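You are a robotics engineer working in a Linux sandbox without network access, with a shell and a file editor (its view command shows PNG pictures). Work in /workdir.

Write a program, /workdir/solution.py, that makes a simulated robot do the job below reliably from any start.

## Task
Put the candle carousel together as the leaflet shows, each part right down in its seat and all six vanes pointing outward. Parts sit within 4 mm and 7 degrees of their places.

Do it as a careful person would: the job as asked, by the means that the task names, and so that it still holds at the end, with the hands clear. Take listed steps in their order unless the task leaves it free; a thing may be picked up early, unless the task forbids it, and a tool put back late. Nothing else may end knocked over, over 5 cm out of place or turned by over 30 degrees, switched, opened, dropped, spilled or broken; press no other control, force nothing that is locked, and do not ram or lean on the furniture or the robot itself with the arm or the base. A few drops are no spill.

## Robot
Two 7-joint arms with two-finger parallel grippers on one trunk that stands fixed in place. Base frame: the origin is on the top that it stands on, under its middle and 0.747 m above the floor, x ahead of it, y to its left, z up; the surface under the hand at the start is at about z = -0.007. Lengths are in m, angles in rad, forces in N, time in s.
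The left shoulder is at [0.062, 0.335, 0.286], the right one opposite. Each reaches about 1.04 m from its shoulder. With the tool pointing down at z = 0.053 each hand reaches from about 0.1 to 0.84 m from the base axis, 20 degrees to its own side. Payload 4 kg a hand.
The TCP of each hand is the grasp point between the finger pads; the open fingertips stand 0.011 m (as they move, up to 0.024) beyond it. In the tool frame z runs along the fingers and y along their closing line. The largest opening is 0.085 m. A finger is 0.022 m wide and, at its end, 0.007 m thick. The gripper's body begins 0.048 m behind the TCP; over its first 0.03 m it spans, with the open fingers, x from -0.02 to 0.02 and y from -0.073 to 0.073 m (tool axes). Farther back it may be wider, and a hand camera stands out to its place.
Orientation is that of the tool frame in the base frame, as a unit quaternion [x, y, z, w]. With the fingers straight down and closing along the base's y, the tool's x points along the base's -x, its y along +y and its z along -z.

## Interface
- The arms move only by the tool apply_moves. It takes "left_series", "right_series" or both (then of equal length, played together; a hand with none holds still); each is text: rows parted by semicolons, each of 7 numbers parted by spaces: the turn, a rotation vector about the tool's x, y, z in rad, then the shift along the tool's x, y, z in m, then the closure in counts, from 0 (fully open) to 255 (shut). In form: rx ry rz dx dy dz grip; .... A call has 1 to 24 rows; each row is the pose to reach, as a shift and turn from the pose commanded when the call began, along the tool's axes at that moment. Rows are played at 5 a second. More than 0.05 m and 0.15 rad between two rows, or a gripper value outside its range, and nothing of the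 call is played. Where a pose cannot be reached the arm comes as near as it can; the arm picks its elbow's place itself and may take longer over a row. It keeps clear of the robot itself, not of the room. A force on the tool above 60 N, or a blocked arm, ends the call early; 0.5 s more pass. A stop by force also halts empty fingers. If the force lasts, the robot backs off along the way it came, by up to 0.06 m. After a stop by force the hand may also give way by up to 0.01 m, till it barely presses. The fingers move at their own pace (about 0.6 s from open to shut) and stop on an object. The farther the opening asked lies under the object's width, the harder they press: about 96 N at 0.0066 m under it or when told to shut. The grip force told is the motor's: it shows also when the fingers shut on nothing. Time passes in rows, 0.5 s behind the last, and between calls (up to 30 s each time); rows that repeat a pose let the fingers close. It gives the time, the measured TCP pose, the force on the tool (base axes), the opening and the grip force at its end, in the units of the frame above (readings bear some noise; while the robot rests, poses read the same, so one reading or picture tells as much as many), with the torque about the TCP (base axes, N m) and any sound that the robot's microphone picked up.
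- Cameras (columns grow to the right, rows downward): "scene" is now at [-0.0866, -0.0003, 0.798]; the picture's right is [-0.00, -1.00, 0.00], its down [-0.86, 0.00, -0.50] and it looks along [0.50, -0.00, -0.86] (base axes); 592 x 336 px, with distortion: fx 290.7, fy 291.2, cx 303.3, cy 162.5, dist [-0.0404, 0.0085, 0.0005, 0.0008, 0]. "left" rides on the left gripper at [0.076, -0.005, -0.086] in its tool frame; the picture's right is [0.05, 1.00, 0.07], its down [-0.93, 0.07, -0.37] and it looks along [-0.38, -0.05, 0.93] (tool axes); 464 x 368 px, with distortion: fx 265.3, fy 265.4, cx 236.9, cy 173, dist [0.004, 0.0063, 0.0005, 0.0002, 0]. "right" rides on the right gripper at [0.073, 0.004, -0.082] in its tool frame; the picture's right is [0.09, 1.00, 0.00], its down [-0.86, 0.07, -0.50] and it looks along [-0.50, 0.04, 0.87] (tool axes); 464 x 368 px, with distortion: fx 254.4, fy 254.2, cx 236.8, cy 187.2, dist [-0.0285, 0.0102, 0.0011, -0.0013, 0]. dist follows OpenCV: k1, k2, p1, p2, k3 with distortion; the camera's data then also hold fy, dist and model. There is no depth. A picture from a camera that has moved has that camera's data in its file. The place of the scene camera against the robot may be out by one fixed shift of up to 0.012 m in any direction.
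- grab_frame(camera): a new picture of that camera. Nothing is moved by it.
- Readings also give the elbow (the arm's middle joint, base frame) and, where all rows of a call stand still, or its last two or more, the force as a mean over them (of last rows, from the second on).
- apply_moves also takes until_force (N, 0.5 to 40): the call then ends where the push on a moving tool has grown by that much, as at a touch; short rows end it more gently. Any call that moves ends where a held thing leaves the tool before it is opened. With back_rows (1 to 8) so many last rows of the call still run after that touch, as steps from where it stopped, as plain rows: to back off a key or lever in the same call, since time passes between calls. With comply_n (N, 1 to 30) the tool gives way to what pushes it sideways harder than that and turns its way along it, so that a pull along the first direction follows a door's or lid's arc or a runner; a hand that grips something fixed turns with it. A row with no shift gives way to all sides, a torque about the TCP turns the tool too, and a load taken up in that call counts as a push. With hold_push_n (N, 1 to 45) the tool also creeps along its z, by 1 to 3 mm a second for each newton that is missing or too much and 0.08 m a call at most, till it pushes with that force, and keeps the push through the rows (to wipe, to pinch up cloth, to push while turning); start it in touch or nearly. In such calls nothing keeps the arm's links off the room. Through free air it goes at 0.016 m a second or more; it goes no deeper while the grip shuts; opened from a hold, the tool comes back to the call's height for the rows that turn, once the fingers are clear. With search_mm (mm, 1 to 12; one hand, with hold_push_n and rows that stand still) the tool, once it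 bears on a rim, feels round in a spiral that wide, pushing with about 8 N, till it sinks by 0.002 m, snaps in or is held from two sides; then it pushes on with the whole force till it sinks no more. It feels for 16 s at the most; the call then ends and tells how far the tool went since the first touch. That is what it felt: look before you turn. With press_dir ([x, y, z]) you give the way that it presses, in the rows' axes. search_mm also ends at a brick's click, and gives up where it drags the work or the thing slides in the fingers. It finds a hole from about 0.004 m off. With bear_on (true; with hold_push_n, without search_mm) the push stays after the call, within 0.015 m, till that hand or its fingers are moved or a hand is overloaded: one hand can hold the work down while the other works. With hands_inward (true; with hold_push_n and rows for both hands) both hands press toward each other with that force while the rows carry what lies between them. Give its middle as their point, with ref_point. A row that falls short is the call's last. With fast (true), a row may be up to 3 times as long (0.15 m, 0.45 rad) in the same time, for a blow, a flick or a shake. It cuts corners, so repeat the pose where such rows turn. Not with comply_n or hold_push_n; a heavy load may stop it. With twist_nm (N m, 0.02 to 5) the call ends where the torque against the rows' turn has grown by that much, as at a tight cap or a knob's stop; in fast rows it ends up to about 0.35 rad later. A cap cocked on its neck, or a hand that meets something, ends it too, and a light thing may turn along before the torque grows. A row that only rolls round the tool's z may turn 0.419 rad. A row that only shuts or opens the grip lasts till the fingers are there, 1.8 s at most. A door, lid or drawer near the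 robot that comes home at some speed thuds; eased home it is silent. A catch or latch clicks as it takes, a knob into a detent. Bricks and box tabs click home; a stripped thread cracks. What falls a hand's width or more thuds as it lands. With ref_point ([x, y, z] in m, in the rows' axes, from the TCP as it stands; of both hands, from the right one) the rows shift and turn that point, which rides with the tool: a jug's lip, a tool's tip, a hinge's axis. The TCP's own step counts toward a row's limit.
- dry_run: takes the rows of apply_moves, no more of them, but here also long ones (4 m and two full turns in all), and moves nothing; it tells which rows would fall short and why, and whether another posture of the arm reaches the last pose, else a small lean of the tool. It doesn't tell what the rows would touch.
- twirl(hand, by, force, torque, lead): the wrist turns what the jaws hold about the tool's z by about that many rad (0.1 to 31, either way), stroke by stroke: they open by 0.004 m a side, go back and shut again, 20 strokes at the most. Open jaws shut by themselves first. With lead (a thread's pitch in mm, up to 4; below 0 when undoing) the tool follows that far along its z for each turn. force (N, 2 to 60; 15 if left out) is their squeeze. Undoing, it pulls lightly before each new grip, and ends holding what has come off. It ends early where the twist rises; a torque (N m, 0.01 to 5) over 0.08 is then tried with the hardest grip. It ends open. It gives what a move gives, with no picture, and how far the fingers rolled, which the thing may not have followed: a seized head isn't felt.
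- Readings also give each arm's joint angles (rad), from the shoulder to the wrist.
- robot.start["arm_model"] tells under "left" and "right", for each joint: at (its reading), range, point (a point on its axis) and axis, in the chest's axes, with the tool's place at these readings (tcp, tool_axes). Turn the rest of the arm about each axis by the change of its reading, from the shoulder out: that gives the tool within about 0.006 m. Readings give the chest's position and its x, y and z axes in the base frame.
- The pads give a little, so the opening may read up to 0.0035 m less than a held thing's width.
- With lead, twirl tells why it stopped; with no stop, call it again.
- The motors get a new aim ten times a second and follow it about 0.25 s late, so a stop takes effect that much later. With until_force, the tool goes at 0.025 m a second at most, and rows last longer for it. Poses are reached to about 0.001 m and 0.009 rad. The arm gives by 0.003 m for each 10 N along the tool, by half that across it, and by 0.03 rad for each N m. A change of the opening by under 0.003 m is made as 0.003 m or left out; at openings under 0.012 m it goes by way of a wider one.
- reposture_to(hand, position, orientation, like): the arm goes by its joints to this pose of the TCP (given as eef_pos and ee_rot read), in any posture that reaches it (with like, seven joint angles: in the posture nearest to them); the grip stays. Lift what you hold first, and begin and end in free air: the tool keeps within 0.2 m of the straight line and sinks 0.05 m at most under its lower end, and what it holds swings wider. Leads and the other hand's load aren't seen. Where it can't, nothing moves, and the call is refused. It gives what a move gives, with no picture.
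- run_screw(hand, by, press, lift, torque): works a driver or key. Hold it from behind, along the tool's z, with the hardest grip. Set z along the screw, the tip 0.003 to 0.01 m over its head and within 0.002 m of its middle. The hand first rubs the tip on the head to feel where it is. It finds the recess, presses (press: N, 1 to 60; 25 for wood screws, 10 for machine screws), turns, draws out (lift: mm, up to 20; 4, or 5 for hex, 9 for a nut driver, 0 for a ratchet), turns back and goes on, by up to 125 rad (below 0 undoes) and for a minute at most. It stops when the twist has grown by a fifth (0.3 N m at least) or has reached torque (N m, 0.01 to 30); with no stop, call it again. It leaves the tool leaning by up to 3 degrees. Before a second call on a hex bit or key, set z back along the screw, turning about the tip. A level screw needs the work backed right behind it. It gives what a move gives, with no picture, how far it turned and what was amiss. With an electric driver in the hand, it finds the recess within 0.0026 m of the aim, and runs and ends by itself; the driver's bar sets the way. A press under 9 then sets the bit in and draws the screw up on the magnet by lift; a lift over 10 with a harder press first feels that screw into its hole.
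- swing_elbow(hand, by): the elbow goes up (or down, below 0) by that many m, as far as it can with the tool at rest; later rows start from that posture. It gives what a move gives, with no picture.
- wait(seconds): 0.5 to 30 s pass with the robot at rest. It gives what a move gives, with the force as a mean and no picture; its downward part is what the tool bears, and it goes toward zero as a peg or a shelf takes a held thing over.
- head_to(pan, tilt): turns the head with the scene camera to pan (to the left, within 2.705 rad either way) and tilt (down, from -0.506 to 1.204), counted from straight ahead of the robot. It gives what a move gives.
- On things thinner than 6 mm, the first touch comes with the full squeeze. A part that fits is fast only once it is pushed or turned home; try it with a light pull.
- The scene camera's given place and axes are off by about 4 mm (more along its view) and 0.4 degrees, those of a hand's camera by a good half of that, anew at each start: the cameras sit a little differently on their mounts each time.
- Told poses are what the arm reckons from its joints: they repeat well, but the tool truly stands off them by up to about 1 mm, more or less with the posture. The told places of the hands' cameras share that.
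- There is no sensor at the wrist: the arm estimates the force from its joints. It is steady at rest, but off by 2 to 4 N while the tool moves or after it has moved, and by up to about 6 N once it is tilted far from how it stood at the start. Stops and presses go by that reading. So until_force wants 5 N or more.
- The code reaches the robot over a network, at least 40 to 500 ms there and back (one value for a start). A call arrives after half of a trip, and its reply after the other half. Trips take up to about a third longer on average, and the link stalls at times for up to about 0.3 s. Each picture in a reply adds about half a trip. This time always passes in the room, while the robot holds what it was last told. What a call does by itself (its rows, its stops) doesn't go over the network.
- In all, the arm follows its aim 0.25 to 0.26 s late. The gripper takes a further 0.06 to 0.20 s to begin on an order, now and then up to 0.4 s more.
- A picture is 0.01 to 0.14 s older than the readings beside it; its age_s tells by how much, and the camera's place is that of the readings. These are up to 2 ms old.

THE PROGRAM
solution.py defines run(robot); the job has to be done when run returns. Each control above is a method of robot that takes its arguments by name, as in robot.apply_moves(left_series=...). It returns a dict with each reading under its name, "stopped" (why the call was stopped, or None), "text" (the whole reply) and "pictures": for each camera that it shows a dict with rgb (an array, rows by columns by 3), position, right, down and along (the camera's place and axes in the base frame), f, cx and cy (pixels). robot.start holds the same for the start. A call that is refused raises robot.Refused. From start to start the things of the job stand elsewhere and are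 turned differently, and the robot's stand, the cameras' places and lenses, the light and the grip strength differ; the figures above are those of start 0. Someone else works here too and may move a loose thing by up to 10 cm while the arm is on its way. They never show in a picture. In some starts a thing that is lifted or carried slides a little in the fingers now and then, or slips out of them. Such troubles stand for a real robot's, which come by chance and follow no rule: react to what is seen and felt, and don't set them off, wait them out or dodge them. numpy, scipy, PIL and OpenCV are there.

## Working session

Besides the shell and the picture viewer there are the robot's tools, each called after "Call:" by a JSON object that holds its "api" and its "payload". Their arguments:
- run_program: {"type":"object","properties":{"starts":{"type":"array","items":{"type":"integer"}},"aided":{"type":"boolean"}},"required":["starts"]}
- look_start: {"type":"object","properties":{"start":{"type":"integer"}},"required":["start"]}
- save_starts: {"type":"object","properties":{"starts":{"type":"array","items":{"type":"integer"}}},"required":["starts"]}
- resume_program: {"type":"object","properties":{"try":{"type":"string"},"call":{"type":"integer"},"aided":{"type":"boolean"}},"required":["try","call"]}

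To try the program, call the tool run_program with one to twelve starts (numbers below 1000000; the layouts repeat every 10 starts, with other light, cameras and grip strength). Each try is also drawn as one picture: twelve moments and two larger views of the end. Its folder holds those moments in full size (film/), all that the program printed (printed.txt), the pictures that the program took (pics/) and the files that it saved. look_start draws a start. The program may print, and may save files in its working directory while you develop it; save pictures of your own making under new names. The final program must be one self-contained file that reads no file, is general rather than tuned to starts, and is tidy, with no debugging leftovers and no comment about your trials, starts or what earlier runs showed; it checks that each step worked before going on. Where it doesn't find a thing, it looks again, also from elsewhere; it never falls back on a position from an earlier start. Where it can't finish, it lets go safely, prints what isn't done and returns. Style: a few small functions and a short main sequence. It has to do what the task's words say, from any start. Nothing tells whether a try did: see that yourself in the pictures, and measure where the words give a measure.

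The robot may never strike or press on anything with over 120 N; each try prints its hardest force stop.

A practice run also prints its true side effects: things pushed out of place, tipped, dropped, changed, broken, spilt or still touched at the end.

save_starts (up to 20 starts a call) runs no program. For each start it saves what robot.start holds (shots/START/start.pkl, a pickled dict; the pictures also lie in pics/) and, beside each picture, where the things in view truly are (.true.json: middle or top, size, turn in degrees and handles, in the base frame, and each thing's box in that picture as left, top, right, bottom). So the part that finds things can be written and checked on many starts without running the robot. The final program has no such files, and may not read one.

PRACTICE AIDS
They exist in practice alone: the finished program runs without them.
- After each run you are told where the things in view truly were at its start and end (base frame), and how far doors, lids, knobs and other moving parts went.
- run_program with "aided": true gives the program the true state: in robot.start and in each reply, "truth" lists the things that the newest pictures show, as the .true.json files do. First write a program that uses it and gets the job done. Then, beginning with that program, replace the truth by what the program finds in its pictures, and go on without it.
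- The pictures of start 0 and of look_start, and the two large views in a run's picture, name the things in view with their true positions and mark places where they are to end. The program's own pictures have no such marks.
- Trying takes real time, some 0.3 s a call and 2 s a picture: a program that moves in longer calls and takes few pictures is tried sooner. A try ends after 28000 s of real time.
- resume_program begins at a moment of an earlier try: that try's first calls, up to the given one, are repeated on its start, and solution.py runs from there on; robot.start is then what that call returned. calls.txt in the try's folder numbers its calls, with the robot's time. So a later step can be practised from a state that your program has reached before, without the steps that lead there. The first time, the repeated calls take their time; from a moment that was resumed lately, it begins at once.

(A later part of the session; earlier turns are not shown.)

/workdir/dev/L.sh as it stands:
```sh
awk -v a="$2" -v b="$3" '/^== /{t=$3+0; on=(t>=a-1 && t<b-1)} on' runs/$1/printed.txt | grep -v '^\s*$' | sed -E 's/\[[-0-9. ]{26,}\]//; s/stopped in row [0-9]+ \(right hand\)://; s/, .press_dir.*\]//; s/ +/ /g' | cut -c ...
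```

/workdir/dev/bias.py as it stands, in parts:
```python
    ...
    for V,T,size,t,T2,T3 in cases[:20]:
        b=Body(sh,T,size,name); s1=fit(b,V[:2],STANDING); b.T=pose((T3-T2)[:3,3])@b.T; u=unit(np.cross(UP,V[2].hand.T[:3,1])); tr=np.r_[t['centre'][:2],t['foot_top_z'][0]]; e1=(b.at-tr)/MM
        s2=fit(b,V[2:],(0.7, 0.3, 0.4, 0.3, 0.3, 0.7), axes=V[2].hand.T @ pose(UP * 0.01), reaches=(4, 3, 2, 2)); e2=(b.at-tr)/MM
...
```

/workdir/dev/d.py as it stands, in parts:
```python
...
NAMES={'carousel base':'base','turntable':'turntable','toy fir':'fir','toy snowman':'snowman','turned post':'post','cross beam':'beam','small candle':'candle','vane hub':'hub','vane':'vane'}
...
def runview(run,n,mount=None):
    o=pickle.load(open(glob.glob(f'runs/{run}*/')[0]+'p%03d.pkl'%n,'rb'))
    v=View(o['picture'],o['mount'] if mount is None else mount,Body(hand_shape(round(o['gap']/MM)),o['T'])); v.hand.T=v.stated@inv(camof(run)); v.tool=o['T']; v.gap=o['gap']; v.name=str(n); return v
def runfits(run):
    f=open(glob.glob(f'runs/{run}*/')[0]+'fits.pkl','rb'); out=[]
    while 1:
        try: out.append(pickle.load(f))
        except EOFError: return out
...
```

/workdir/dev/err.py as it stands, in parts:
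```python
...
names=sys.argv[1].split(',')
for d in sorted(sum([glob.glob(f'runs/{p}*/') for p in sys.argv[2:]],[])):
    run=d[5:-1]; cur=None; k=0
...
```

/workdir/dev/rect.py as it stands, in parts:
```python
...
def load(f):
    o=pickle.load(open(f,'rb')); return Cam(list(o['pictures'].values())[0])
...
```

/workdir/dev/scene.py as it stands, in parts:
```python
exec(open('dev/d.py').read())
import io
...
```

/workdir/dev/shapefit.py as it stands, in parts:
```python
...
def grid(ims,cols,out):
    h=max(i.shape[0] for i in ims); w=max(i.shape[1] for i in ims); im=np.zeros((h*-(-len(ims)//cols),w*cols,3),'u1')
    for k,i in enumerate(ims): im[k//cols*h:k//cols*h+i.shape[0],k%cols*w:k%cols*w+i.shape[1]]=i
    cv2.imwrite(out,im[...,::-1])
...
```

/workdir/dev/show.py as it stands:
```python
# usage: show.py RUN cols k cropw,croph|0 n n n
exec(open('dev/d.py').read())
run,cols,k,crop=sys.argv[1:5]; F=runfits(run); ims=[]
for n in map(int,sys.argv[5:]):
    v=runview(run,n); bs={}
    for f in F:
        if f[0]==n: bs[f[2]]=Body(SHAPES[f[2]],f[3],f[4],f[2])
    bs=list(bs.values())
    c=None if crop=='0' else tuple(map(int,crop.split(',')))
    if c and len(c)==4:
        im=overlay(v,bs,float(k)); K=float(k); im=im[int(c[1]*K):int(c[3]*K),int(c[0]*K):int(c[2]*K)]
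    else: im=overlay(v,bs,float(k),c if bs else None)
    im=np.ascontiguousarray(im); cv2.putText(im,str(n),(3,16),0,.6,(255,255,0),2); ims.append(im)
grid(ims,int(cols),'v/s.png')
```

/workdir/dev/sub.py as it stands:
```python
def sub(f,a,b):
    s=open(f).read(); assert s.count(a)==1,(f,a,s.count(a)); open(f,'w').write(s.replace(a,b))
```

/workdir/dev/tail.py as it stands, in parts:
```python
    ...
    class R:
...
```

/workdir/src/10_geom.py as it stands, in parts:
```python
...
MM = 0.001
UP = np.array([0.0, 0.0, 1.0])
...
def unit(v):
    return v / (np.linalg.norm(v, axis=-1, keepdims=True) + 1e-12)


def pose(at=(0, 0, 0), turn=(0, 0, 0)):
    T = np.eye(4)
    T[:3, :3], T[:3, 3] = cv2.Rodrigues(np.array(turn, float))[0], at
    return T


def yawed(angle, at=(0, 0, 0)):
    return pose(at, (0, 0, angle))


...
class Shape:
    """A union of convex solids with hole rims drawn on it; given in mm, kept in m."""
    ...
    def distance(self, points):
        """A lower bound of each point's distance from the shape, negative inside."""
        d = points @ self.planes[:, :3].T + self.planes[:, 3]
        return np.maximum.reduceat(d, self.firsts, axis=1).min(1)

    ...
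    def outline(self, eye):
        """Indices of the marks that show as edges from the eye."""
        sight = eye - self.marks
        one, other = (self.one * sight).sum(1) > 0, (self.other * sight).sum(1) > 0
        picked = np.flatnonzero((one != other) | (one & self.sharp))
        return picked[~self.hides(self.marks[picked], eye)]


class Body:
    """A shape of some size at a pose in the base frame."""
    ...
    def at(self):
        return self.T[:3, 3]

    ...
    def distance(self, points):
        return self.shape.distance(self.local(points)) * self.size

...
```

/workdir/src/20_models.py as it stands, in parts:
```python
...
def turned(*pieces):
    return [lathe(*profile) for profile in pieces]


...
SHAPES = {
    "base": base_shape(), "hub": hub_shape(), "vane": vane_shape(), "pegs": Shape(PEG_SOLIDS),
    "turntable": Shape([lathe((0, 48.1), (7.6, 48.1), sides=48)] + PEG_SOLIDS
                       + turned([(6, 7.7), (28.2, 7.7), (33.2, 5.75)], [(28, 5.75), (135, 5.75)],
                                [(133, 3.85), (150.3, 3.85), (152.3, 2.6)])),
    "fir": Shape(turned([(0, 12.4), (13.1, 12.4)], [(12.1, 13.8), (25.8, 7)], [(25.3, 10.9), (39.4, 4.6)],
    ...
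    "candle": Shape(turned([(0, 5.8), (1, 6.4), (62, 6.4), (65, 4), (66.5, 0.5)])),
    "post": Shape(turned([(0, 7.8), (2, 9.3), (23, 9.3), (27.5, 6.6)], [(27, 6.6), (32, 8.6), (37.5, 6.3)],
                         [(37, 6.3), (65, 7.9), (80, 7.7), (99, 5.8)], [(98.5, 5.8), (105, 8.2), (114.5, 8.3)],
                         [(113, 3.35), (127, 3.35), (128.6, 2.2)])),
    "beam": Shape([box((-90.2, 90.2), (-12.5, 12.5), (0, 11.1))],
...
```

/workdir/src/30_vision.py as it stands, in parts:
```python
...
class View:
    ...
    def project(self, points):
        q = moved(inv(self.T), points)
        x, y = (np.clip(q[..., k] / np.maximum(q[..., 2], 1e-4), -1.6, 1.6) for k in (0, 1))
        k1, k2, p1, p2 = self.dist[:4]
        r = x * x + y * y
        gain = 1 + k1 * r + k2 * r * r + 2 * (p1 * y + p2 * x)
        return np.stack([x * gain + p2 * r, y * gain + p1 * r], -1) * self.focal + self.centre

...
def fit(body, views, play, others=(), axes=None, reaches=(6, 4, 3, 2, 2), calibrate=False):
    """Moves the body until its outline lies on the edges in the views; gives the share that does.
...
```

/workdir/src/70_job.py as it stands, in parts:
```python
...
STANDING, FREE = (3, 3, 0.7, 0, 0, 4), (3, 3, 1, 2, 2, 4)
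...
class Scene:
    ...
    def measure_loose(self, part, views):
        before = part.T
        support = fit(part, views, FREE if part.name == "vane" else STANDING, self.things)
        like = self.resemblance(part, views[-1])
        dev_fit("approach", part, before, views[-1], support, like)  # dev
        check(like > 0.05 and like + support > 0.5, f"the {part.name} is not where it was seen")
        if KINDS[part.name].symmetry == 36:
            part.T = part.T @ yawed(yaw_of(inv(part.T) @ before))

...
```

Call:
{"api": "run_program", "payload": {"starts": [115,100], "aided": true}}

```text
start 115: the program ran to its end; ended at 147 s after 54 calls; force stops 0; side effects: none; picture: runs/018_start115/film.png
truly, at the start (base frame, m): carousel base middle [0.34, -0.17, 0.013], turned 118.0 degrees; turntable middle [0.137, -0.064, 0.069], turned -52.0 degrees; toy fir middle [0.059, 0.078, 0.022], turned 149.0 degrees; toy snowman middle [0.129, 0.077, 0.021], turned 95.0 degrees; turned post middle [0.288, 0.035, 0.058], turned 159.0 degrees; turned post middle [0.207, 0.071, 0.058], turned 160.0 degrees; cross beam middle [0.432, -0.01, -0.002], turned -37.0 degrees; small candle middle [0.337, 0.062, 0.026], turned 162.0 degrees; small candle middle [0.263, 0.004, 0.026], turned 104.0 degrees; small candle middle [0.265, 0.066, 0.026], turned 173.0 degrees; small candle middle [0.254, 0.155, 0.026], turned 131.0 degrees; vane hub middle [0.598, -0.117, 0.005], turned -99.0 degrees; vane middle [0.766, -0.23, -0.001], turned -23.0 degrees; vane middle [0.663, -0.244, 0.014], turned -40.0 degrees; vane middle [0.628, -0.286, 0.014], turned -40.0 degrees; vane middle [0.593, -0.329, 0.014], turned -40.0 degrees
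truly, at the end (base frame, m): carousel base middle [0.34, -0.17, 0.013], turned 118.0 degrees; turntable middle [0.137, -0.064, 0.069], turned -52.0 degrees; turned post middle [0.288, 0.035, 0.058], turned 159.0 degrees; cross beam middle [0.432, -0.01, -0.002], turned -37.0 degrees; small candle middle [0.337, 0.062, 0.026], turned 162.0 degrees; small candle middle [0.263, 0.004, 0.026], turned 104.0 degrees; small candle middle [0.265, 0.066, 0.026], turned 173.0 degrees; vane hub middle [0.598, -0.117, 0.005], turned -99.0 degrees; vane middle [0.766, -0.23, -0.001], turned -23.0 degrees; vane middle [0.663, -0.244, 0.014], turned -40.0 degrees; vane middle [0.628, -0.286, 0.014], turned -40.0 degrees; vane middle [0.593, -0.329, 0.014], turned -40.0 degrees; vane middle [0.558, -0.371, 0.014], turned -40.0 degrees; vane middle [0.527, -0.457, -0.001], turned -28.0 degrees

start 100: the program ran to its end; ended at 184 s after 62 calls; force stops 0; side effects: none; picture: runs/018_start100/film.png
truly, at the start (base frame, m): carousel base middle [0.391, -0.154, 0.013], turned 137.0 degrees; turntable middle [0.209, -0.06, 0.066], turned 142.0 degrees; toy fir middle [0.165, 0.245, 0.021], turned 160.0 degrees; toy snowman middle [0.337, 0.068, 0.02], turned -177.0 degrees; turned post middle [0.417, 0.069, 0.055], turned 99.0 degrees; turned post middle [0.374, 0.015, 0.055], turned 115.0 degrees; cross beam middle [0.555, -0.101, -0.002], turned 142.0 degrees; small candle middle [0.259, 0.102, 0.025], turned 96.0 degrees; small candle middle [0.361, 0.183, 0.025], turned 116.0 degrees; small candle middle [0.375, 0.125, 0.025], turned 95.0 degrees; small candle middle [0.315, 0.167, 0.025], turned 140.0 degrees; vane hub middle [0.484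, -0.326, 0.005], turned -156.0 degrees; vane middle [0.698, -0.294, 0.013], turned -46.0 degrees; vane middle [0.661, -0.33, 0.013], turned -46.0 degrees; vane middle [0.624, -0.365, 0.013], turned -46.0 degrees; vane middle [0.586, -0.401, 0.013], turned -46.0 degrees
truly, at the end (base frame, m): carousel base middle [0.391, -0.154, 0.013], turned 137.0 degrees; turntable middle [0.209, -0.06, 0.066], turned 142.0 degrees; toy fir middle [0.165, 0.245, 0.021], turned 160.0 degrees; toy snowman middle [0.337, 0.068, 0.02], turned -177.0 degrees; turned post middle [0.417, 0.069, 0.055], turned 99.0 degrees; turned post middle [0.374, 0.015, 0.055], turned 115.0 degrees; cross beam middle [0.555, -0.101, -0.002], turned 142.0 degrees; small candle middle [0.259, 0.102, 0.025], turned 96.0 degrees; small candle middle [0.361, 0.183, 0.025], turned 116.0 degrees; small candle middle [0.375, 0.125, 0.025], turned 95.0 degrees; small candle middle [0.315, 0.167, 0.025], turned 140.0 degrees; vane hub middle [0.484, -0.326, 0.005], turned -156.0 degrees; vane middle [0.698, -0.294, 0.013], turned -46.0 degrees; vane middle [0.661, -0.33, 0.013], turned -46.0 degrees; vane middle [0.624, -0.365, 0.013], turned -46.0 degrees; vane middle [0.586, -0.401, 0.013], turned -46.0 degrees
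```

```bash
cd /workdir && export OMP_NUM_THREADS=1 OPENBLAS_NUM_THREADS=1; grep -h "VIEW\|calibrated" runs/018*/printed.txt; cat > dev/side.py <<'E'
# rectified side views in the part's (r, z) plane with the model's outline
exec(open('dev/d.py').read())
ims=[]
for run in ('018_start115','018_start100'):
    for n,what,name,T,size,before in runfits(run):
        if what!='side' or name not in sys.argv[1].split(','): continue
        v=runview(run,n); b=Body(SHAPES[name],T,size,name)
        o=pickle.load(open(f'runs/{run}/p%03d.pkl'%n,'rb'))
        t=min((t for t in o['truth'] if NAMES.get(t['name'])==name),key=lambda t:np.linalg.norm(np.array(t['centre'])[:2]-b.at[:2]))
        b.T=pose([*t['centre'][:2],b.at[2]]); d=unit((b.at-v.eye)*[1,1,0]); ax=yawed(np.arctan2(d[1],d[0]),b.at)
        fit(b,[v],(0,3,1,0,0,0),axes=ax)
        k=float(sys.argv[2]); H=b.shape.corners[:,2].max()/MM+6; W=float(sys.argv[3])
        r,z=np.meshgrid(np.arange(-W,W,1/k),np.arange(H,-8,-1/k)); P=b.at+(r[...,None]*ax[:3,1]+z[...,None]*UP)*MM*size
        im=cv2.remap((255*(v.rgb/255)**.75).astype('u1'),np.float32(v.project(P)),None,cv2.INTER_CUBIC)
        p=v.outline(b)[0]; s=((b.at-v.eye)@d)/((p-v.eye)@d); q=(v.eye+(p-v.eye)*s[:,None]-b.at)/MM/size
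        for a,c in zip((q@ax[:3,1]+W)*k,(H-q[:,2])*k): cv2.circle(im,(int(round(a)),int(round(c))),1,(0,255,255),-1)
        for zz in range(0,int(H),10): cv2.putText(im,'_%d'%zz,(0,int((H-zz)*k)),0,.4,(255,255,0))
        ims.append(im)
grid(ims,len(ims),'v/s.png')
E
python dev/side.py post 8 16
```

```text
calibrated [0.67 0.67 0.67 0.48 0.48 0.48 0.47 0.47 0.47] 0.961 [ 392.01 -154.95   -7.38]
VIEW turntable 0.16 0.001809485171783449 12
VIEW candle 0.085 1.2391325152192887 13
VIEW candle 0.085 0.6159980881758705 14
VIEW post 0.15 0.115255722763183 15
VIEW post 0.085 41.55337177910118 16
VIEW post 0.15 0.00345139491032068 16
VIEW post 0.085 40.6204617008283 17
VIEW fir 0.085 0.12323075885730937 17
VIEW snowman 0.085 2.705968668569294 18
calibrated [0.62 0.62 0.62 0.44 0.44 0.44 0.44 0.44 0.44] 1.025 [ 339.76 -170.12   -9.21]
VIEW turntable 0.16 0.0012079153391330694 12
VIEW candle 0.085 0.11225432032279659 13
VIEW candle 0.085 40.550280588949015 14
VIEW post 0.15 0.002747428739022022 14
VIEW post 0.085 40.465147097443634 15
VIEW post 0.15 3.5727878039257424 15
VIEW post 0.085 40.73040978672448 16
VIEW fir 0.085 40.533412551326755 16
VIEW snowman 0.085 8.160709859754531 16
```

View /workdir/v/s.png

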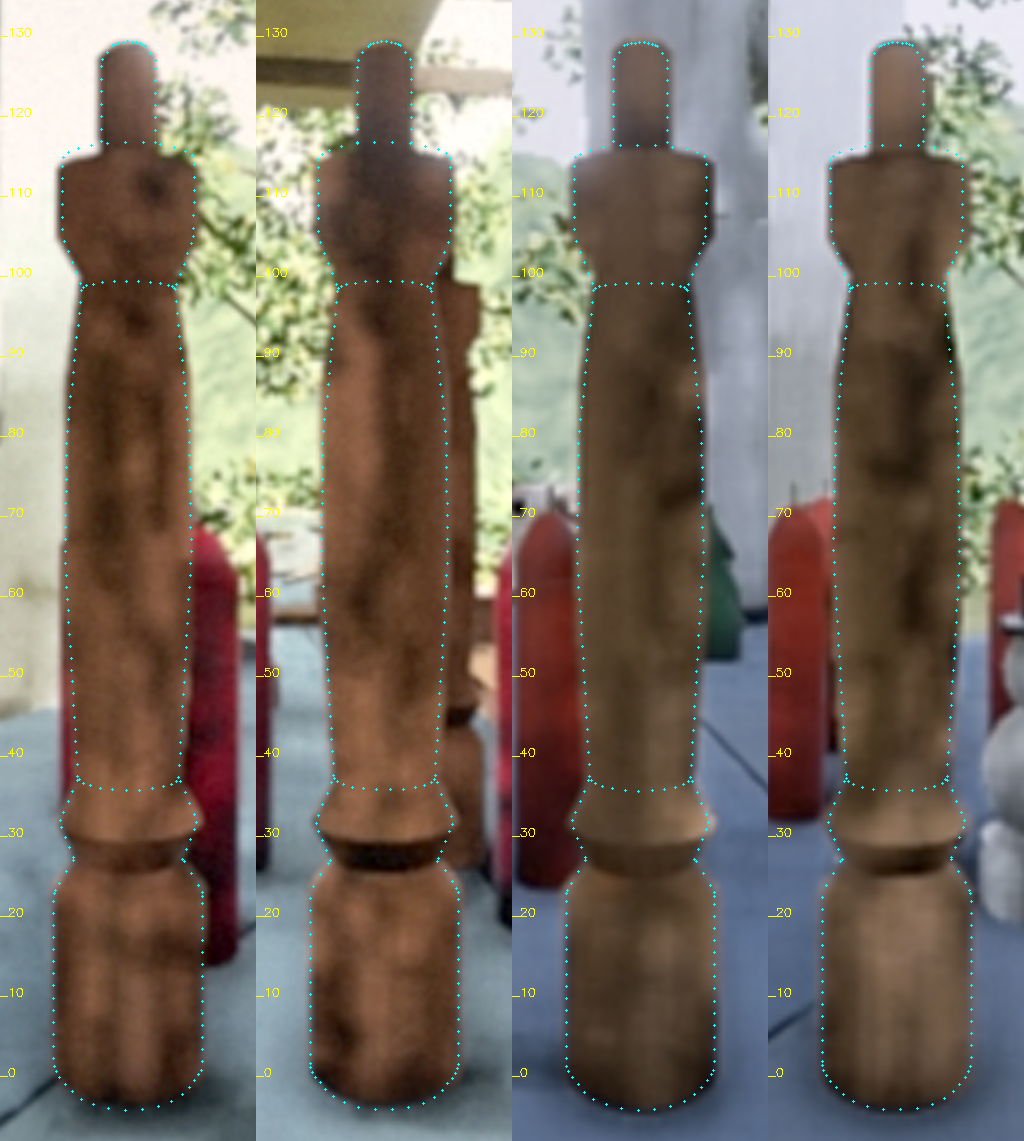

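```bash
cd /workdir && export OMP_NUM_THREADS=1 OPENBLAS_NUM_THREADS=1; cat > dev/prof.py <<'E'
exec(open('dev/d.py').read())
out=collections.defaultdict(list)
for run in ('018_start115','018_start100'):
    for n,what,name,T,size,before in runfits(run):
        if what!='side': continue
        v=runview(run,n); b=Body(SHAPES[name],T,size,name)
        o=pickle.load(open(f'runs/{run}/p%03d.pkl'%n,'rb'))
        t=min((t for t in o['truth'] if NAMES.get(t['name'])==name),key=lambda t:np.linalg.norm(np.array(t['centre'])[:2]-b.at[:2]))
        print(name,np.array(t['size'])/size/MM, (b.at[:2]-t['centre'][:2])/MM)
        b.T=pose([*t['centre'][:2],b.at[2]]); d=unit((b.at-v.eye)*[1,1,0]); ax=yawed(np.arctan2(d[1],d[0]),b.at)
        fit(b,[v],(0,3,1,0,0,0),axes=ax)
        zs=np.arange(0.5,b.shape.corners[:,2].max()/MM,1.0); rr=np.arange(0,55,.05)
        rm=np.array([rr[b.shape.distance(np.c_[rr,0*rr,0*rr+z]*MM)<0].max(initial=0) for z in zs]); R=[]
        for s in (1,-1):
            r=rm[:,None]+np.arange(-1.5,2,.02); P=b.at+(s*r[...,None]*ax[:3,1]+zs[:,None,None]*UP)*MM*size
            xx,xy,yy=cv2.remap(v.slopes,np.float32(v.project(P)*2+.5),None,cv2.INTER_CUBIC).transpose(2,0,1)
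            R.append(r[np.arange(len(zs)),(xx+yy).argmax(1)])
        out[name].append((zs,rm,np.mean(R,0)))
for name,L in out.items():
    zs,rm,_=L[0]; m=np.median([l[2] for l in L],0); st=1 if name in('post',) else 2 if name!='turntable' else 6
    print(name,len(L),' '.join(f'{z:.0f}:{a:.1f}({a-c:+.1f})' for z,a,c in list(zip(zs+.01,m,rm))[::st]))
E
python dev/prof.py; python dev/side.py candle,fir,snowman 8 16
```

```text
turntable [ 95.63  95.63 151.26] [0.15 1.33]
candle [13.66 13.66 67.33] [0.8  1.51]
post [ 19.52  19.52 127.84] [0.3  0.81]
post [ 19.52  19.52 127.84] [0.49 0.45]
snowman [24.4 24.4 56.6] [0.1  2.29]
turntable [ 95.72  95.72 151.91] [ 1.67 -2.19]
candle [13.53 13.53 67.63] [-0.35 -1.36]
candle [13.53 13.53 67.63] [ 0.48 -2.68]
post [ 18.73  18.73 129.02] [ 0.65 -1.2 ]
post [ 18.73  18.73 129.02] [ 1.4  -1.31]
fir [27.05 27.05 59.31] [ 0.76 -2.6 ]
snowman [24.97 24.97 56.19] [ 1.27 -1.32]
turntable 2 1:50.0(+2.0) 7:48.6(+0.5) 13:33.5(-0.9) 19:7.4(-0.2) 25:7.7(+0.1) 31:6.7(-0.1) 37:6.2(+0.5) 43:5.8(+0.1) 49:5.7(+0.0) 55:5.7(+0.0) 61:6.0(+0.3) 67:6.4(+0.7) 73:6.3(+0.6) 79:6.0(+0.3) 85:6.1(+0.4) 91:6.2(+0.5) 97:6.2(+0.5) 103:5.9(+0.2) 109:5.8(+0.1) 115:5.2(-0.5) 121:6.4(+0.7) 127:5.6(-0.1) 133:5.3(-0.4) 139:3.5(-0.3) 145:4.2(+0.3) 151:2.7(-1.0)
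candle 3 1:6.3(+0.2) 3:6.3(-0.1) 5:6.4(+0.0) 7:6.4(+0.1) 9:6.4(+0.1) 11:6.5(+0.1) 13:6.5(+0.2) 15:6.5(+0.1) 17:6.5(+0.2) 19:6.5(+0.2) 21:6.5(+0.2) 23:6.6(+0.2) 25:6.5(+0.2) 27:6.5(+0.2) 29:6.5(+0.2) 31:6.5(+0.2) 33:6.6(+0.2) 35:6.6(+0.2) 37:6.6(+0.2) 39:6.6(+0.2) 41:6.8(+0.4) 43:6.6(+0.2) 45:6.6(+0.2) 47:6.6(+0.3) 49:6.7(+0.3) 51:6.7(+0.4) 53:6.7(+0.3) 55:6.7(+0.3) 57:6.6(+0.3) 59:7.2(+0.8) 61:6.6(+0.2) 63:5.9(-0.1) 65:4.7(+0.3)
post 4 1:9.3(+1.2) 2:9.4(+0.5) 3:9.4(+0.1) 4:9.4(+0.1) 5:9.3(+0.1) 6:9.4(+0.1) 7:9.4(+0.1) 8:9.4(+0.1) 9:9.4(+0.1) 10:9.4(+0.1) 11:9.4(+0.1) 12:9.4(+0.1) 13:9.4(+0.1) 14:9.5(+0.2) 15:9.5(+0.2) 16:9.4(+0.1) 17:9.4(+0.2) 18:9.5(+0.2) 19:9.4(+0.2) 20:9.4(+0.2) 21:9.5(+0.3) 22:9.5(+0.2) 23:9.7(+0.5) 24:9.4(+0.4) 25:8.9(+0.5) 26:8.2(+0.4) 27:7.3(+0.1) 28:6.7(-0.1) 29:7.4(+0.3) 30:6.9(-0.7) 31:8.1(+0.1) 32:9.1(+0.7) 33:9.1(+0.7) 34:8.6(+0.7) 35:7.9(+0.3) 36:7.4(+0.3) 37:7.0(+0.3) 38:6.8(+0.5) 39:6.9(+0.6) 40:7.0(+0.6) 41:7.3(+0.8) 42:7.2(+0.6) 43:7.2(+0.6) 44:7.2(+0.6) 45:7.3(+0.6) 46:7.4(+0.7) 47:7.5(+0.7) 48:7.5(+0.6) 49:7.5(+0.6) 50:7.6(+0.6) 51:7.6(+0.6) 52:7.9(+0.8) 53:8.0(+0.8) 54:8.0(+0.8) 55:8.1(+0.8) 56:8.1(+0.8) 57:8.2(+0.8) 58:8.3(+0.8) 59:8.3(+0.8) 60:8.3(+0.8) 61:8.4(+0.8) 62:8.3(+0.6) 63:8.3(+0.6) 64:8.4(+0.6) 65:8.4(+0.5) 66:8.4(+0.5) 67:8.4(+0.5) 68:8.1(+0.3) 69:8.4(+0.6) 70:8.5(+0.7) 71:8.4(+0.6) 72:8.1(+0.3) 73:8.1(+0.3) 74:8.0(+0.2) 75:7.9(+0.2) 76:7.9(+0.1) 77:7.9(+0.2) 78:8.0(+0.3) 79:7.9(+0.2) 80:8.0(+0.3) 81:8.0(+0.4) 82:8.0(+0.5) 83:8.0(+0.6) 84:7.9(+0.6) 85:8.0(+0.8) 86:8.0(+0.9) 87:7.9(+0.9) 88:7.9(+1.0) 89:7.8(+1.0) 90:7.6(+0.9) 91:7.4(+0.8) 92:7.3(+0.8) 93:7.2(+0.8) 94:7.0(+0.7) 95:6.9(+0.7) 96:6.8(+0.7) 97:6.6(+0.6) 98:6.5(+0.6) 99:6.3(+0.5) 100:6.3(+0.2) 101:6.7(+0.2) 102:7.2(+0.3) 103:7.5(+0.2) 104:8.3(+0.7) 105:8.9(+0.9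) 106:9.3(+1.1) 107:9.2(+1.0) 108:9.2(+1.0) 109:9.0(+0.8) 110:9.0(+0.8) 111:8.9(+0.7) 112:8.9(+0.7) 113:9.0(+0.8) 114:8.9(+0.7) 115:4.5(+1.2) 116:4.2(+0.9) 117:3.7(+0.4) 118:3.8(+0.5) 119:3.8(+0.5) 120:3.7(+0.4) 121:3.8(+0.5) 122:3.9(+0.6) 123:3.9(+0.6) 124:3.9(+0.6) 125:3.9(+0.6) 126:3.8(+0.5) 127:3.8(+0.5) 128:3.7(+0.8) 129:3.4(+1.1)
snowman 2 1:12.4(-0.2) 3:12.5(-0.1) 5:12.6(-0.0) 7:12.6(-0.0) 9:12.6(-0.0) 11:12.6(-0.1) 13:12.5(-0.1) 15:9.1(+1.9) 17:9.7(+0.4) 19:11.4(+1.0) 21:11.7(+0.2) 23:11.6(-0.1) 25:12.5(+0.9) 27:12.1(+0.4) 29:11.5(+0.8) 31:10.4(+0.8) 33:9.0(+1.0) 35:6.7(+1.4) 37:6.6(+0.6) 39:8.7(+1.0) 41:9.0(+0.9) 43:8.7(+0.5) 45:8.0(+0.5) 47:7.4(+0.7) 49:7.2(+1.4) 51:6.3(+0.4) 53:6.3(+0.4) 55:5.8(-0.0) 57:6.5(+0.7)
fir 1 1:12.4(+0.0) 3:12.2(-0.1) 5:12.3(-0.1) 7:12.3(-0.1) 9:12.7(+0.4) 11:13.4(+1.0) 13:13.3(-0.3) 15:12.5(-0.1) 17:11.6(-0.0) 19:10.2(-0.4) 21:9.2(-0.4) 23:9.2(+0.6) 25:7.4(-0.2) 27:11.4(+1.0) 29:10.9(+1.4) 31:9.8(+1.2) 33:8.7(+1.0) 35:6.9(+0.1) 37:5.9(+0.0) 39:4.3(-0.7) 41:9.3(+0.9) 43:8.1(+0.5) 45:7.0(+0.2) 47:6.0(+0.1) 49:4.9(-0.2) 51:3.8(-0.5) 53:2.7(-0.8) 55:2.1(-0.5) 57:1.6(-0.2) 59:1.1(+0.1)
```

View /workdir/v/s.png

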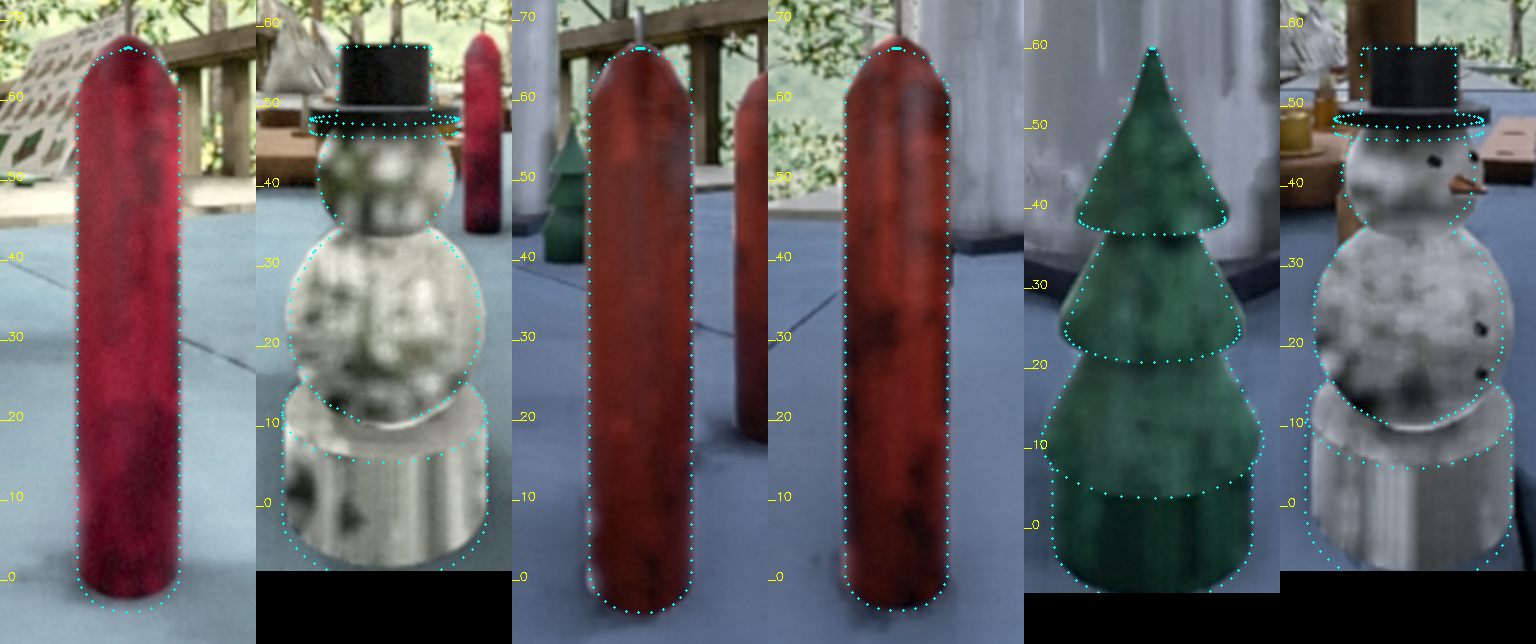

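```bash
cd /workdir && export OMP_NUM_THREADS=1 OPENBLAS_NUM_THREADS=1; cat dev/bias.py; cat > dev/replay.py <<'E'
# replays approach + gripped fits; error of the part (at its foot) less the error of the carrier at the seat
exec(open('dev/d.py').read())
def cases(name,runs):
    for d in sorted(sum([glob.glob(f'runs/{p}*/') for p in runs],[])):
        run=d[5:-1]
        try: F=runfits(run)
        except Exception: continue
        for i,f in enumerate(F):
            if f[1]=='gripped' and f[2]==name and F[i-2][1]=='approach':
                o=pickle.load(open(d+'p%03d.pkl'%f[0],'rb'))
                ts=[t for t in o['truth'] or [] if NAMES.get(t['name'])==name]
                if not ts: continue
                t=min(ts,key=lambda t:np.linalg.norm(np.array(t['centre'])[:2]-f[3][:2,3]))
                car=[g for g in F[i:i+7] if g[1]=='carrier']
                if len(car)<3 or t['tilt']>2: continue
                c=car[2]; oc=pickle.load(open(d+'p%03d.pkl'%c[0],'rb')); tc=[t for t in oc['truth'] if NAMES.get(t['name'])==c[2]]
                if not tc: continue
                ec=(c[3][:3,3]-[*tc[0]['centre'][:2],tc[0]['foot_top_z'][0]])/MM; u=unit(np.cross(UP,oc['T'][:3,1]))
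                yield run,F[i-2:i+1],t,np.array([ec@u,ec@np.cross(UP,u),ec[2]])
def replay(name,shape,C,play=(0.7, 0.3, 0.4, 0.3, 0.3, 0.7)):
    E=[]
    for run,fs,t,ec,vs in C:
        b=Body(shape,fs[0][5],fs[0][4],name); fit(b,vs[:1],STANDING); fit(b,vs[:2],STANDING); v=vs[2]
        u=unit(np.cross(UP,v.tool[:3,1])); true=np.array([*t['centre'][:2],t['foot_top_z'][0]]); e0=(b.at-true)/MM
        side=v.hand.T[:3,1]; b.T=pose(side*(side@(v.hand.at-b.at)))@b.T
        q=fit(b,[v],play,axes=v.hand.T@pose(UP*0.01),reaches=(4,3,2,2)); e=(b.at-true)/MM
        E.append([e0@u,e0[2],e@u,e@np.cross(UP,u),e[2],e@u-ec[0],e@np.cross(UP,u)-ec[1],e[2]-ec[2],q])
    E=np.array(E); print('mean',E.mean(0),'\n std',E.std(0),'\n max rel',abs(E[:,5:8]).max(0)); return E
def load(name,runs): return [(*c,[runview(c[0],f[0]) for f in c[1]]) for c in cases(name,runs)]
E
cat > /tmp/t.py <<'E'
exec(open('dev/replay.py').read())
C=load('post',['011','013','016','017']); print(len(C),'app u,z | gripped u,v,z | rel u,v,z | q')
replay('post',SHAPES['post'],C)
for ch in (0.1,1,2):
  S=Shape(turned([(0, 9.45-ch), (ch, 9.45), (23.5, 9.45), (28, 6.7)], [(27.8, 6.7), (32, 9.3), (37.5, 6.7)],
                         [(37, 6.7), (60, 8.3), (87, 7.9), (99.8, 6.2)], [(99.3, 6.2), (105, 8.9), (113.6, 8.9)],
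                         [(113, 3.7), (127, 3.7), (128.4, 2.6)]))
  replay('post',S,C)
E
python /tmp/t.py
```

```text
exec(open('dev/d.py').read())
name=sys.argv[1]; cases=[]
for d in sorted(glob.glob('runs/01[13]*/')):
    run=d[5:-1]
    if run=='013_start55': continue
    F=[f for f in runfits(run) if f[2]==name]
    for k,f in enumerate(F):
        if f[1]=='gripped':
            a,b=F[k-2],F[k-1]; o=pickle.load(open(d+'p%03d.pkl'%f[0],'rb')); ts=[t for t in o['truth'] if NAMES.get(t['name'])==name]
            if ts: cases.append(([runview(run,n) for n in (a[0],b[0],f[0])],a[3],a[4],min(ts,key=lambda t:np.linalg.norm(t['centre']-a[3][:3,3])),b[3],f[5]))
print(name,np.mean([np.array(c[3]['size'])/c[2] for c in cases],0)/MM,np.ptp(SHAPES[name].corners,axis=0)/MM)
for sr,sz in ((1,1),(1.02,1),(1,1.01),(1,1.02),(1.02,1.02),(.98,1.02),(1,1.03)):
    sh=Shape([s/MM*[sr,sr,sz] for s in SHAPES[name].solids]); E=[]
    for V,T,size,t,T2,T3 in cases[:20]:
        b=Body(sh,T,size,name); s1=fit(b,V[:2],STANDING); b.T=pose((T3-T2)[:3,3])@b.T; u=unit(np.cross(UP,V[2].hand.T[:3,1])); tr=np.r_[t['centre'][:2],t['foot_top_z'][0]]; e1=(b.at-tr)/MM
        s2=fit(b,V[2:],(0.7, 0.3, 0.4, 0.3, 0.3, 0.7), axes=V[2].hand.T @ pose(UP * 0.01), reaches=(4, 3, 2, 2)); e2=(b.at-tr)/MM
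        E.append([e1@u,e1[2],e2@u,e2[2],s1,s2])
    print(sr,sz,np.mean(E,0),np.std(E,0)[:4],flush=True)
65 app u,z | gripped u,v,z | rel u,v,z | q
mean [ 0.73  1.25  1.19  0.18  1.38  1.31 -0.04  1.19  0.36] 
 std [1.03 0.94 0.96 0.52 0.9  0.73 0.56 0.64 0.03] 
 max rel [3.24 1.52 2.36]
mean [-0.01  0.24 -0.12  0.2   0.34  0.   -0.01  0.15  0.48] 
 std [0.97 0.91 1.   0.53 0.87 0.73 0.58 0.52 0.06] 
 max rel [2.61 1.63 1.51]
mean [ 0.09  0.33  0.09  0.2   0.42  0.21 -0.01  0.23  0.48] 
 std [0.97 0.91 0.98 0.53 0.88 0.72 0.58 0.53 0.06] 
 max rel [2.43 1.61 1.53]
mean [ 0.19  0.43  0.31  0.2   0.52  0.44 -0.02  0.32  0.47] 
 std [0.98 0.91 0.97 0.53 0.88 0.73 0.58 0.55 0.05] 
 max rel [2.32 1.61 1.56]
```

```bash
cd /workdir && export OMP_NUM_THREADS=1 OPENBLAS_NUM_THREADS=1; cat > /tmp/e.py <<'E'
import sys; sys.path.insert(0,'dev')
from sub import sub
sub('src/20_models.py','''    "post": Shape(turned([(0, 7.8), (2, 9.3), (23, 9.3), (27.5, 6.6)], [(27, 6.6), (32, 8.6), (37.5, 6.3)],
                         [(37, 6.3), (65, 7.9), (80, 7.7), (99, 5.8)], [(98.5, 5.8), (105, 8.2), (114.5, 8.3)],
                         [(113, 3.35), (127, 3.35), (128.6, 2.2)])),''','''    "post": Shape(turned([(0, 9), (0.5, 9.45), (23.5, 9.45), (28, 6.7)], [(27.8, 6.7), (32, 9.3), (37.5, 6.7)],
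                         [(37, 6.7), (60, 8.3), (87, 7.9), (99.8, 6.2)], [(99.3, 6.2), (105, 8.9), (113.6, 8.9)],
                         [(113, 3.7), (127, 3.7), (128.4, 2.6)])),''')
E
python /tmp/e.py; cat > /tmp/t.py <<'E'
exec(open('dev/replay.py').read())
for name in sys.argv[1:]:
    C=load(name,['013','016','017'])[:50]; print(name,len(C),'app u,z | gripped u,v,z | rel u,v,z | q')
    replay(name,SHAPES[name],C)
    if name=='candle':
        replay(name,Shape(turned([(0, 6), (0.5, 6.5), (59.5, 6.55), (64.5, 4.3), (67.6, 0.7)])),C)
    if name=='fir':
        replay(name,Shape(turned([(0, 12.3), (13.1, 12.3)], [(12.3, 13.6), (26.5, 6.8)], [(26.2, 11.7), (40.2, 4.6)],[(40, 9.5), (59.3, 0.3)])),C)
    if name=='snowman':
        replay(name,Shape(turned([(0, 12.3), (12.3, 12.3)],
                            [(12, 3), (14.5, 8.1), (18.5, 11.1), (23.7, 12.3), (29, 11.1), (33, 8.1), (35.4, 4.1)],
                            [(34.3, 4.1), (37.3, 7.6), (41.6, 8.8), (45, 8.1), (47.5, 6.5)],
                            [(47, 9.3), (48.5, 9.3)], [(47.5, 5.7), (56.5, 5.7)])),C)
E
python /tmp/t.py candle turntable hub > /tmp/o1 & python /tmp/t.py fir snowman beam; wait; cat /tmp/o1
```

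```text
fir 22 app u,z | gripped u,v,z | rel u,v,z | q
mean [-0.14 -0.24 -0.19  0.06 -0.22 -0.25  0.12 -0.48  0.28] 
 std [0.82 1.02 0.86 0.61 0.9  0.79 0.59 0.63 0.08] 
 max rel [2.13 1.59 1.75]
mean [ 0.03 -0.15  0.    0.03 -0.34 -0.06  0.08 -0.6   0.26] 
 std [0.8  1.11 0.88 0.56 1.07 0.78 0.56 0.88 0.06] 
 max rel [2.14 1.62 2.29]
snowman 23 app u,z | gripped u,v,z | rel u,v,z | q
mean [ 0.56  0.31  0.61 -0.19  0.4   0.59 -0.16  0.01  0.28] 
 std [1.57 1.11 1.52 0.59 1.17 1.05 0.73 0.82 0.05] 
 max rel [4.59 2.13 2.28]
mean [ 1.08  1.08  1.32 -0.2   0.91  1.3  -0.17  0.52  0.32] 
 std [1.65 0.97 1.56 0.55 1.05 1.1  0.68 0.81 0.06] 
 max rel [5.26 1.85 1.94]
beam 21 app u,z | gripped u,v,z | rel u,v,z | q
mean [ 0.04  0.52 -0.18  0.05  0.45 -0.45 -0.11  0.15  0.7 ] 
 std [0.53 1.   0.53 0.35 1.02 0.62 0.55 0.58 0.03] 
 max rel [1.46 1.48 1.66]
candle 50 app u,z | gripped u,v,z | rel u,v,z | q
mean [ 0.71 -0.1   0.35 -0.09 -0.03  0.27 -0.18 -0.49  0.38] 
 std [0.94 1.18 1.   0.71 1.17 0.74 0.64 0.5  0.09] 
 max rel [2.07 1.42 1.43]
mean [ 0.03 -0.14 -0.23 -0.07 -0.06 -0.31 -0.17 -0.52  0.4 ] 
 std [0.95 1.19 0.99 0.7  1.17 0.78 0.63 0.48 0.08] 
 max rel [2.59 1.41 1.61]
turntable 21 app u,z | gripped u,v,z | rel u,v,z | q
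mean [ 0.17  0.91  0.12 -0.1   0.63 -0.08 -0.07  0.35  0.59] 
 std [0.49 0.84 0.69 0.46 0.84 0.48 0.4  0.38 0.05] 
 max rel [1.06 0.87 1.07]
hub 21 app u,z | gripped u,v,z | rel u,v,z | q
mean [-0.06  0.17 -0.32 -0.01  0.01 -0.25  0.09 -0.25  0.64] 
 std [0.47 0.87 0.41 0.71 1.04 0.47 0.4  0.48 0.04] 
 max rel [1.05 0.73 0.95]
```

```bash
cd /workdir && export OMP_NUM_THREADS=1 OPENBLAS_NUM_THREADS=1; bash dev/L.sh 017_start114 417 532 120 | grep -v " mv " ; python - <<'E'
import pickle,numpy as np
for n in range(61,72):
    o=pickle.load(open('runs/017_start114/p%03d.pkl'%n,'rb'))
    print(n,(o['T'][:3,3]*1000).round(1),o['T'][:3,0].round(2),[(t['name'][-4:],t['centre'],t['tilt'],t['yaw']) for t in o['truth'] if 'post' in t['name'] or 'base' in t['name']])
E
python dev/show.py 017_start114 4 2.5 150,70,330,330 63 66 67 68
```

```text
== post 417.2
 plan [0. 0.]
 p61 approach post q 0.40 0.65 [ 0.1 -0.3 0.3] [ 0. 0. -0.6]
 p62 approach post q 0.43 0.69 [0.1 0. 1.1] [ 0. 0. -1.6]
 gap 0.0177 0.0169 Hold(point=(0, 0, 90), width=17, reach=18, slack=16, yaw=0, roll=0)
 p63 gripped post q 0.00 0.00 [ 0.9 0.7 -0.1] [-0.3 0.1 -0.1]
 p64 in hand post q 0.78 0.78
 p64 carrier base q 0.62 0.62 [ 0.4 -0.4 1.4] [0. 0. 0.1]
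 p65 in hand post q 0.78 0.78
 p65 carrier base q 0.64 0.64 [ 0.4 -0.3 -0.3] [ 0. 0. -0.]
 p66 in hand post q 0.78 0.78
 p66 carrier base q 0.59 0.59 [-0.5 0.1 -0.4] [0. 0. 0.]
 PUSH post 0 [ 0.9 0.4 14.1]
 PUSH post 1 [ 0.2 0.2 13.9]
 PUSH post 2 [-1.3 -0.9 14.1]
 PUSH post 3 [ 2.9 1.4 13.5]
 PUSH post 4 [ 0.1 0.5 13.7]
 PUSH post 5 [-0.5 -0.8 13.5]
 PUSH post 6 [-1.5 -1. 13.8]
 PUSH post 7 [-2.1 1.1 13.2]
 PUSH post 8 [ 0.5 -0.8 13.2]
 PUSH post 9 [ 0.7 1. 13.1]
 PUSH post 10 [ 3.3 -0.8 12.8]
 PUSH post 11 [ 3.6 2.4 12.8]
 p67 in hand post q 0.43 0.54 SLIDE [-0.4 3.4 5.8]
 p67 carrier base q 0.63 0.63 [-0.3 0.1 0.4] [ 0. 0. -0.1]
 p68 in hand post q 0.45 0.60 SLIDE [ 2. -3.2 -10.4]
 p68 carrier base q 0.61 0.61 [ 0.5 -0.1 -0.1] [0. 0. 0.1]
 PUSH post 0 [-1.1 -0.5 15.7]
 PUSH post 1 [ 0.9 1.1 15.5]
 PUSH post 2 [-0.7 -1. 15.6]
 PUSH post 3 [ 2.3 0.7 15.1]
 PUSH post 4 [-0.3 1.2 15.5]
 PUSH post 5 [ 0.6 -0.7 15.1]
 PUSH post 6 [-2.5 -1.1 15.3]
 PUSH post 7 [-1. 1.4 15.4]
 PUSH post 8 [ 0.2 -2.7 15.2]
 PUSH post 9 [ 0.7 2.9 15.3]
 PUSH post 10 [ 2.4 -1.1 14.7]
 PUSH post 11 [ 3. 1.5 14.5]
post: it does not go down into its seat
61 [331.4  51.6 221.2] [0.57 0.82 0.  ] [('base', [0.448, -0.05, 0.013], 0, 154.0), ('post', [0.332, 0.051, 0.056], 0, 113.0), ('post', [0.356, 0.101, 0.056], 0, 126.0)]
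62 [331.6  52.  165.5] [ 0.57  0.82 -0.  ] [('base', [0.448, -0.05, 0.013], 0, 154.0), ('post', [0.332, 0.051, 0.056], 0, 113.0), ('post', [0.356, 0.101, 0.056], 0, 126.0)]
63 [332.   51.9  88.5] [ 0.57  0.82 -0.  ] [('base', [0.448, -0.05, 0.013], 0, 154.0), ('post', [0.332, 0.051, 0.056], 0, 113.0), ('post', [0.356, 0.101, 0.056], 0, 126.0)]
64 [513.1 -81.8 292.4] [ 0.92  0.39 -0.  ] [('base', [0.448, -0.05, 0.013], 0, 154.0), ('post', [0.513, -0.082, 0.26], 0, 81.0), ('post', [0.356, 0.101, 0.056], 0, 126.0)]
65 [512.9 -81.7 148.5] [ 0.92  0.39 -0.  ] [('base', [0.448, -0.05, 0.013], 0, 154.0), ('post', [0.512, -0.083, 0.117], 0, 81.0), ('post', [0.356, 0.101, 0.056], 0, 126.0)]
66 [513.6 -82.  124.8] [ 0.92  0.39 -0.  ] [('base', [0.448, -0.05, 0.013], 0, 154.0), ('post', [0.513, -0.083, 0.092], 0, 81.0), ('post', [0.356, 0.101, 0.056], 0, 126.0)]
67 [516.  -80.5 151.3] [ 0.92  0.39 -0.  ] [('base', [0.448, -0.05, 0.013], 0, 154.0), ('post', [0.509, -0.084, 0.12], 10, 83.0), ('post', [0.356, 0.101, 0.056], 0, 126.0)]
68 [513.6 -82.8 128.7] [ 0.91  0.39 -0.11] [('base', [0.448, -0.05, 0.013], 0, 154.0), ('post', [0.503, -0.088, 0.099], 16, 84.0), ('post', [0.356, 0.101, 0.056], 0, 126.0)]
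69 [ 407.9 -425.8  371.7] [ 0.91 -0.1   0.4 ] [('base', [0.448, -0.05, 0.013], 0, 153.0), ('post', [0.324, 0.041, 0.056], 0, 116.0), ('post', [0.356, 0.101, 0.056], 0, 126.0)]
70 [ 638.6 -411.5  372.4] [ 0.92 -0.    0.39] [('base', [0.448, -0.05, 0.013], 0, 153.0), ('post', [0.324, 0.041, 0.056], 0, 116.0), ('post', [0.356, 0.101, 0.056], 0, 126.0)]
71 [ 645.2 -194.2  371.8] [0.86 0.33 0.39] [('base', [0.448, -0.05, 0.013], 0, 153.0), ('post', [0.324, 0.041, 0.056], 0, 116.0), ('post', [0.356, 0.101, 0.056], 0, 126.0)]
```

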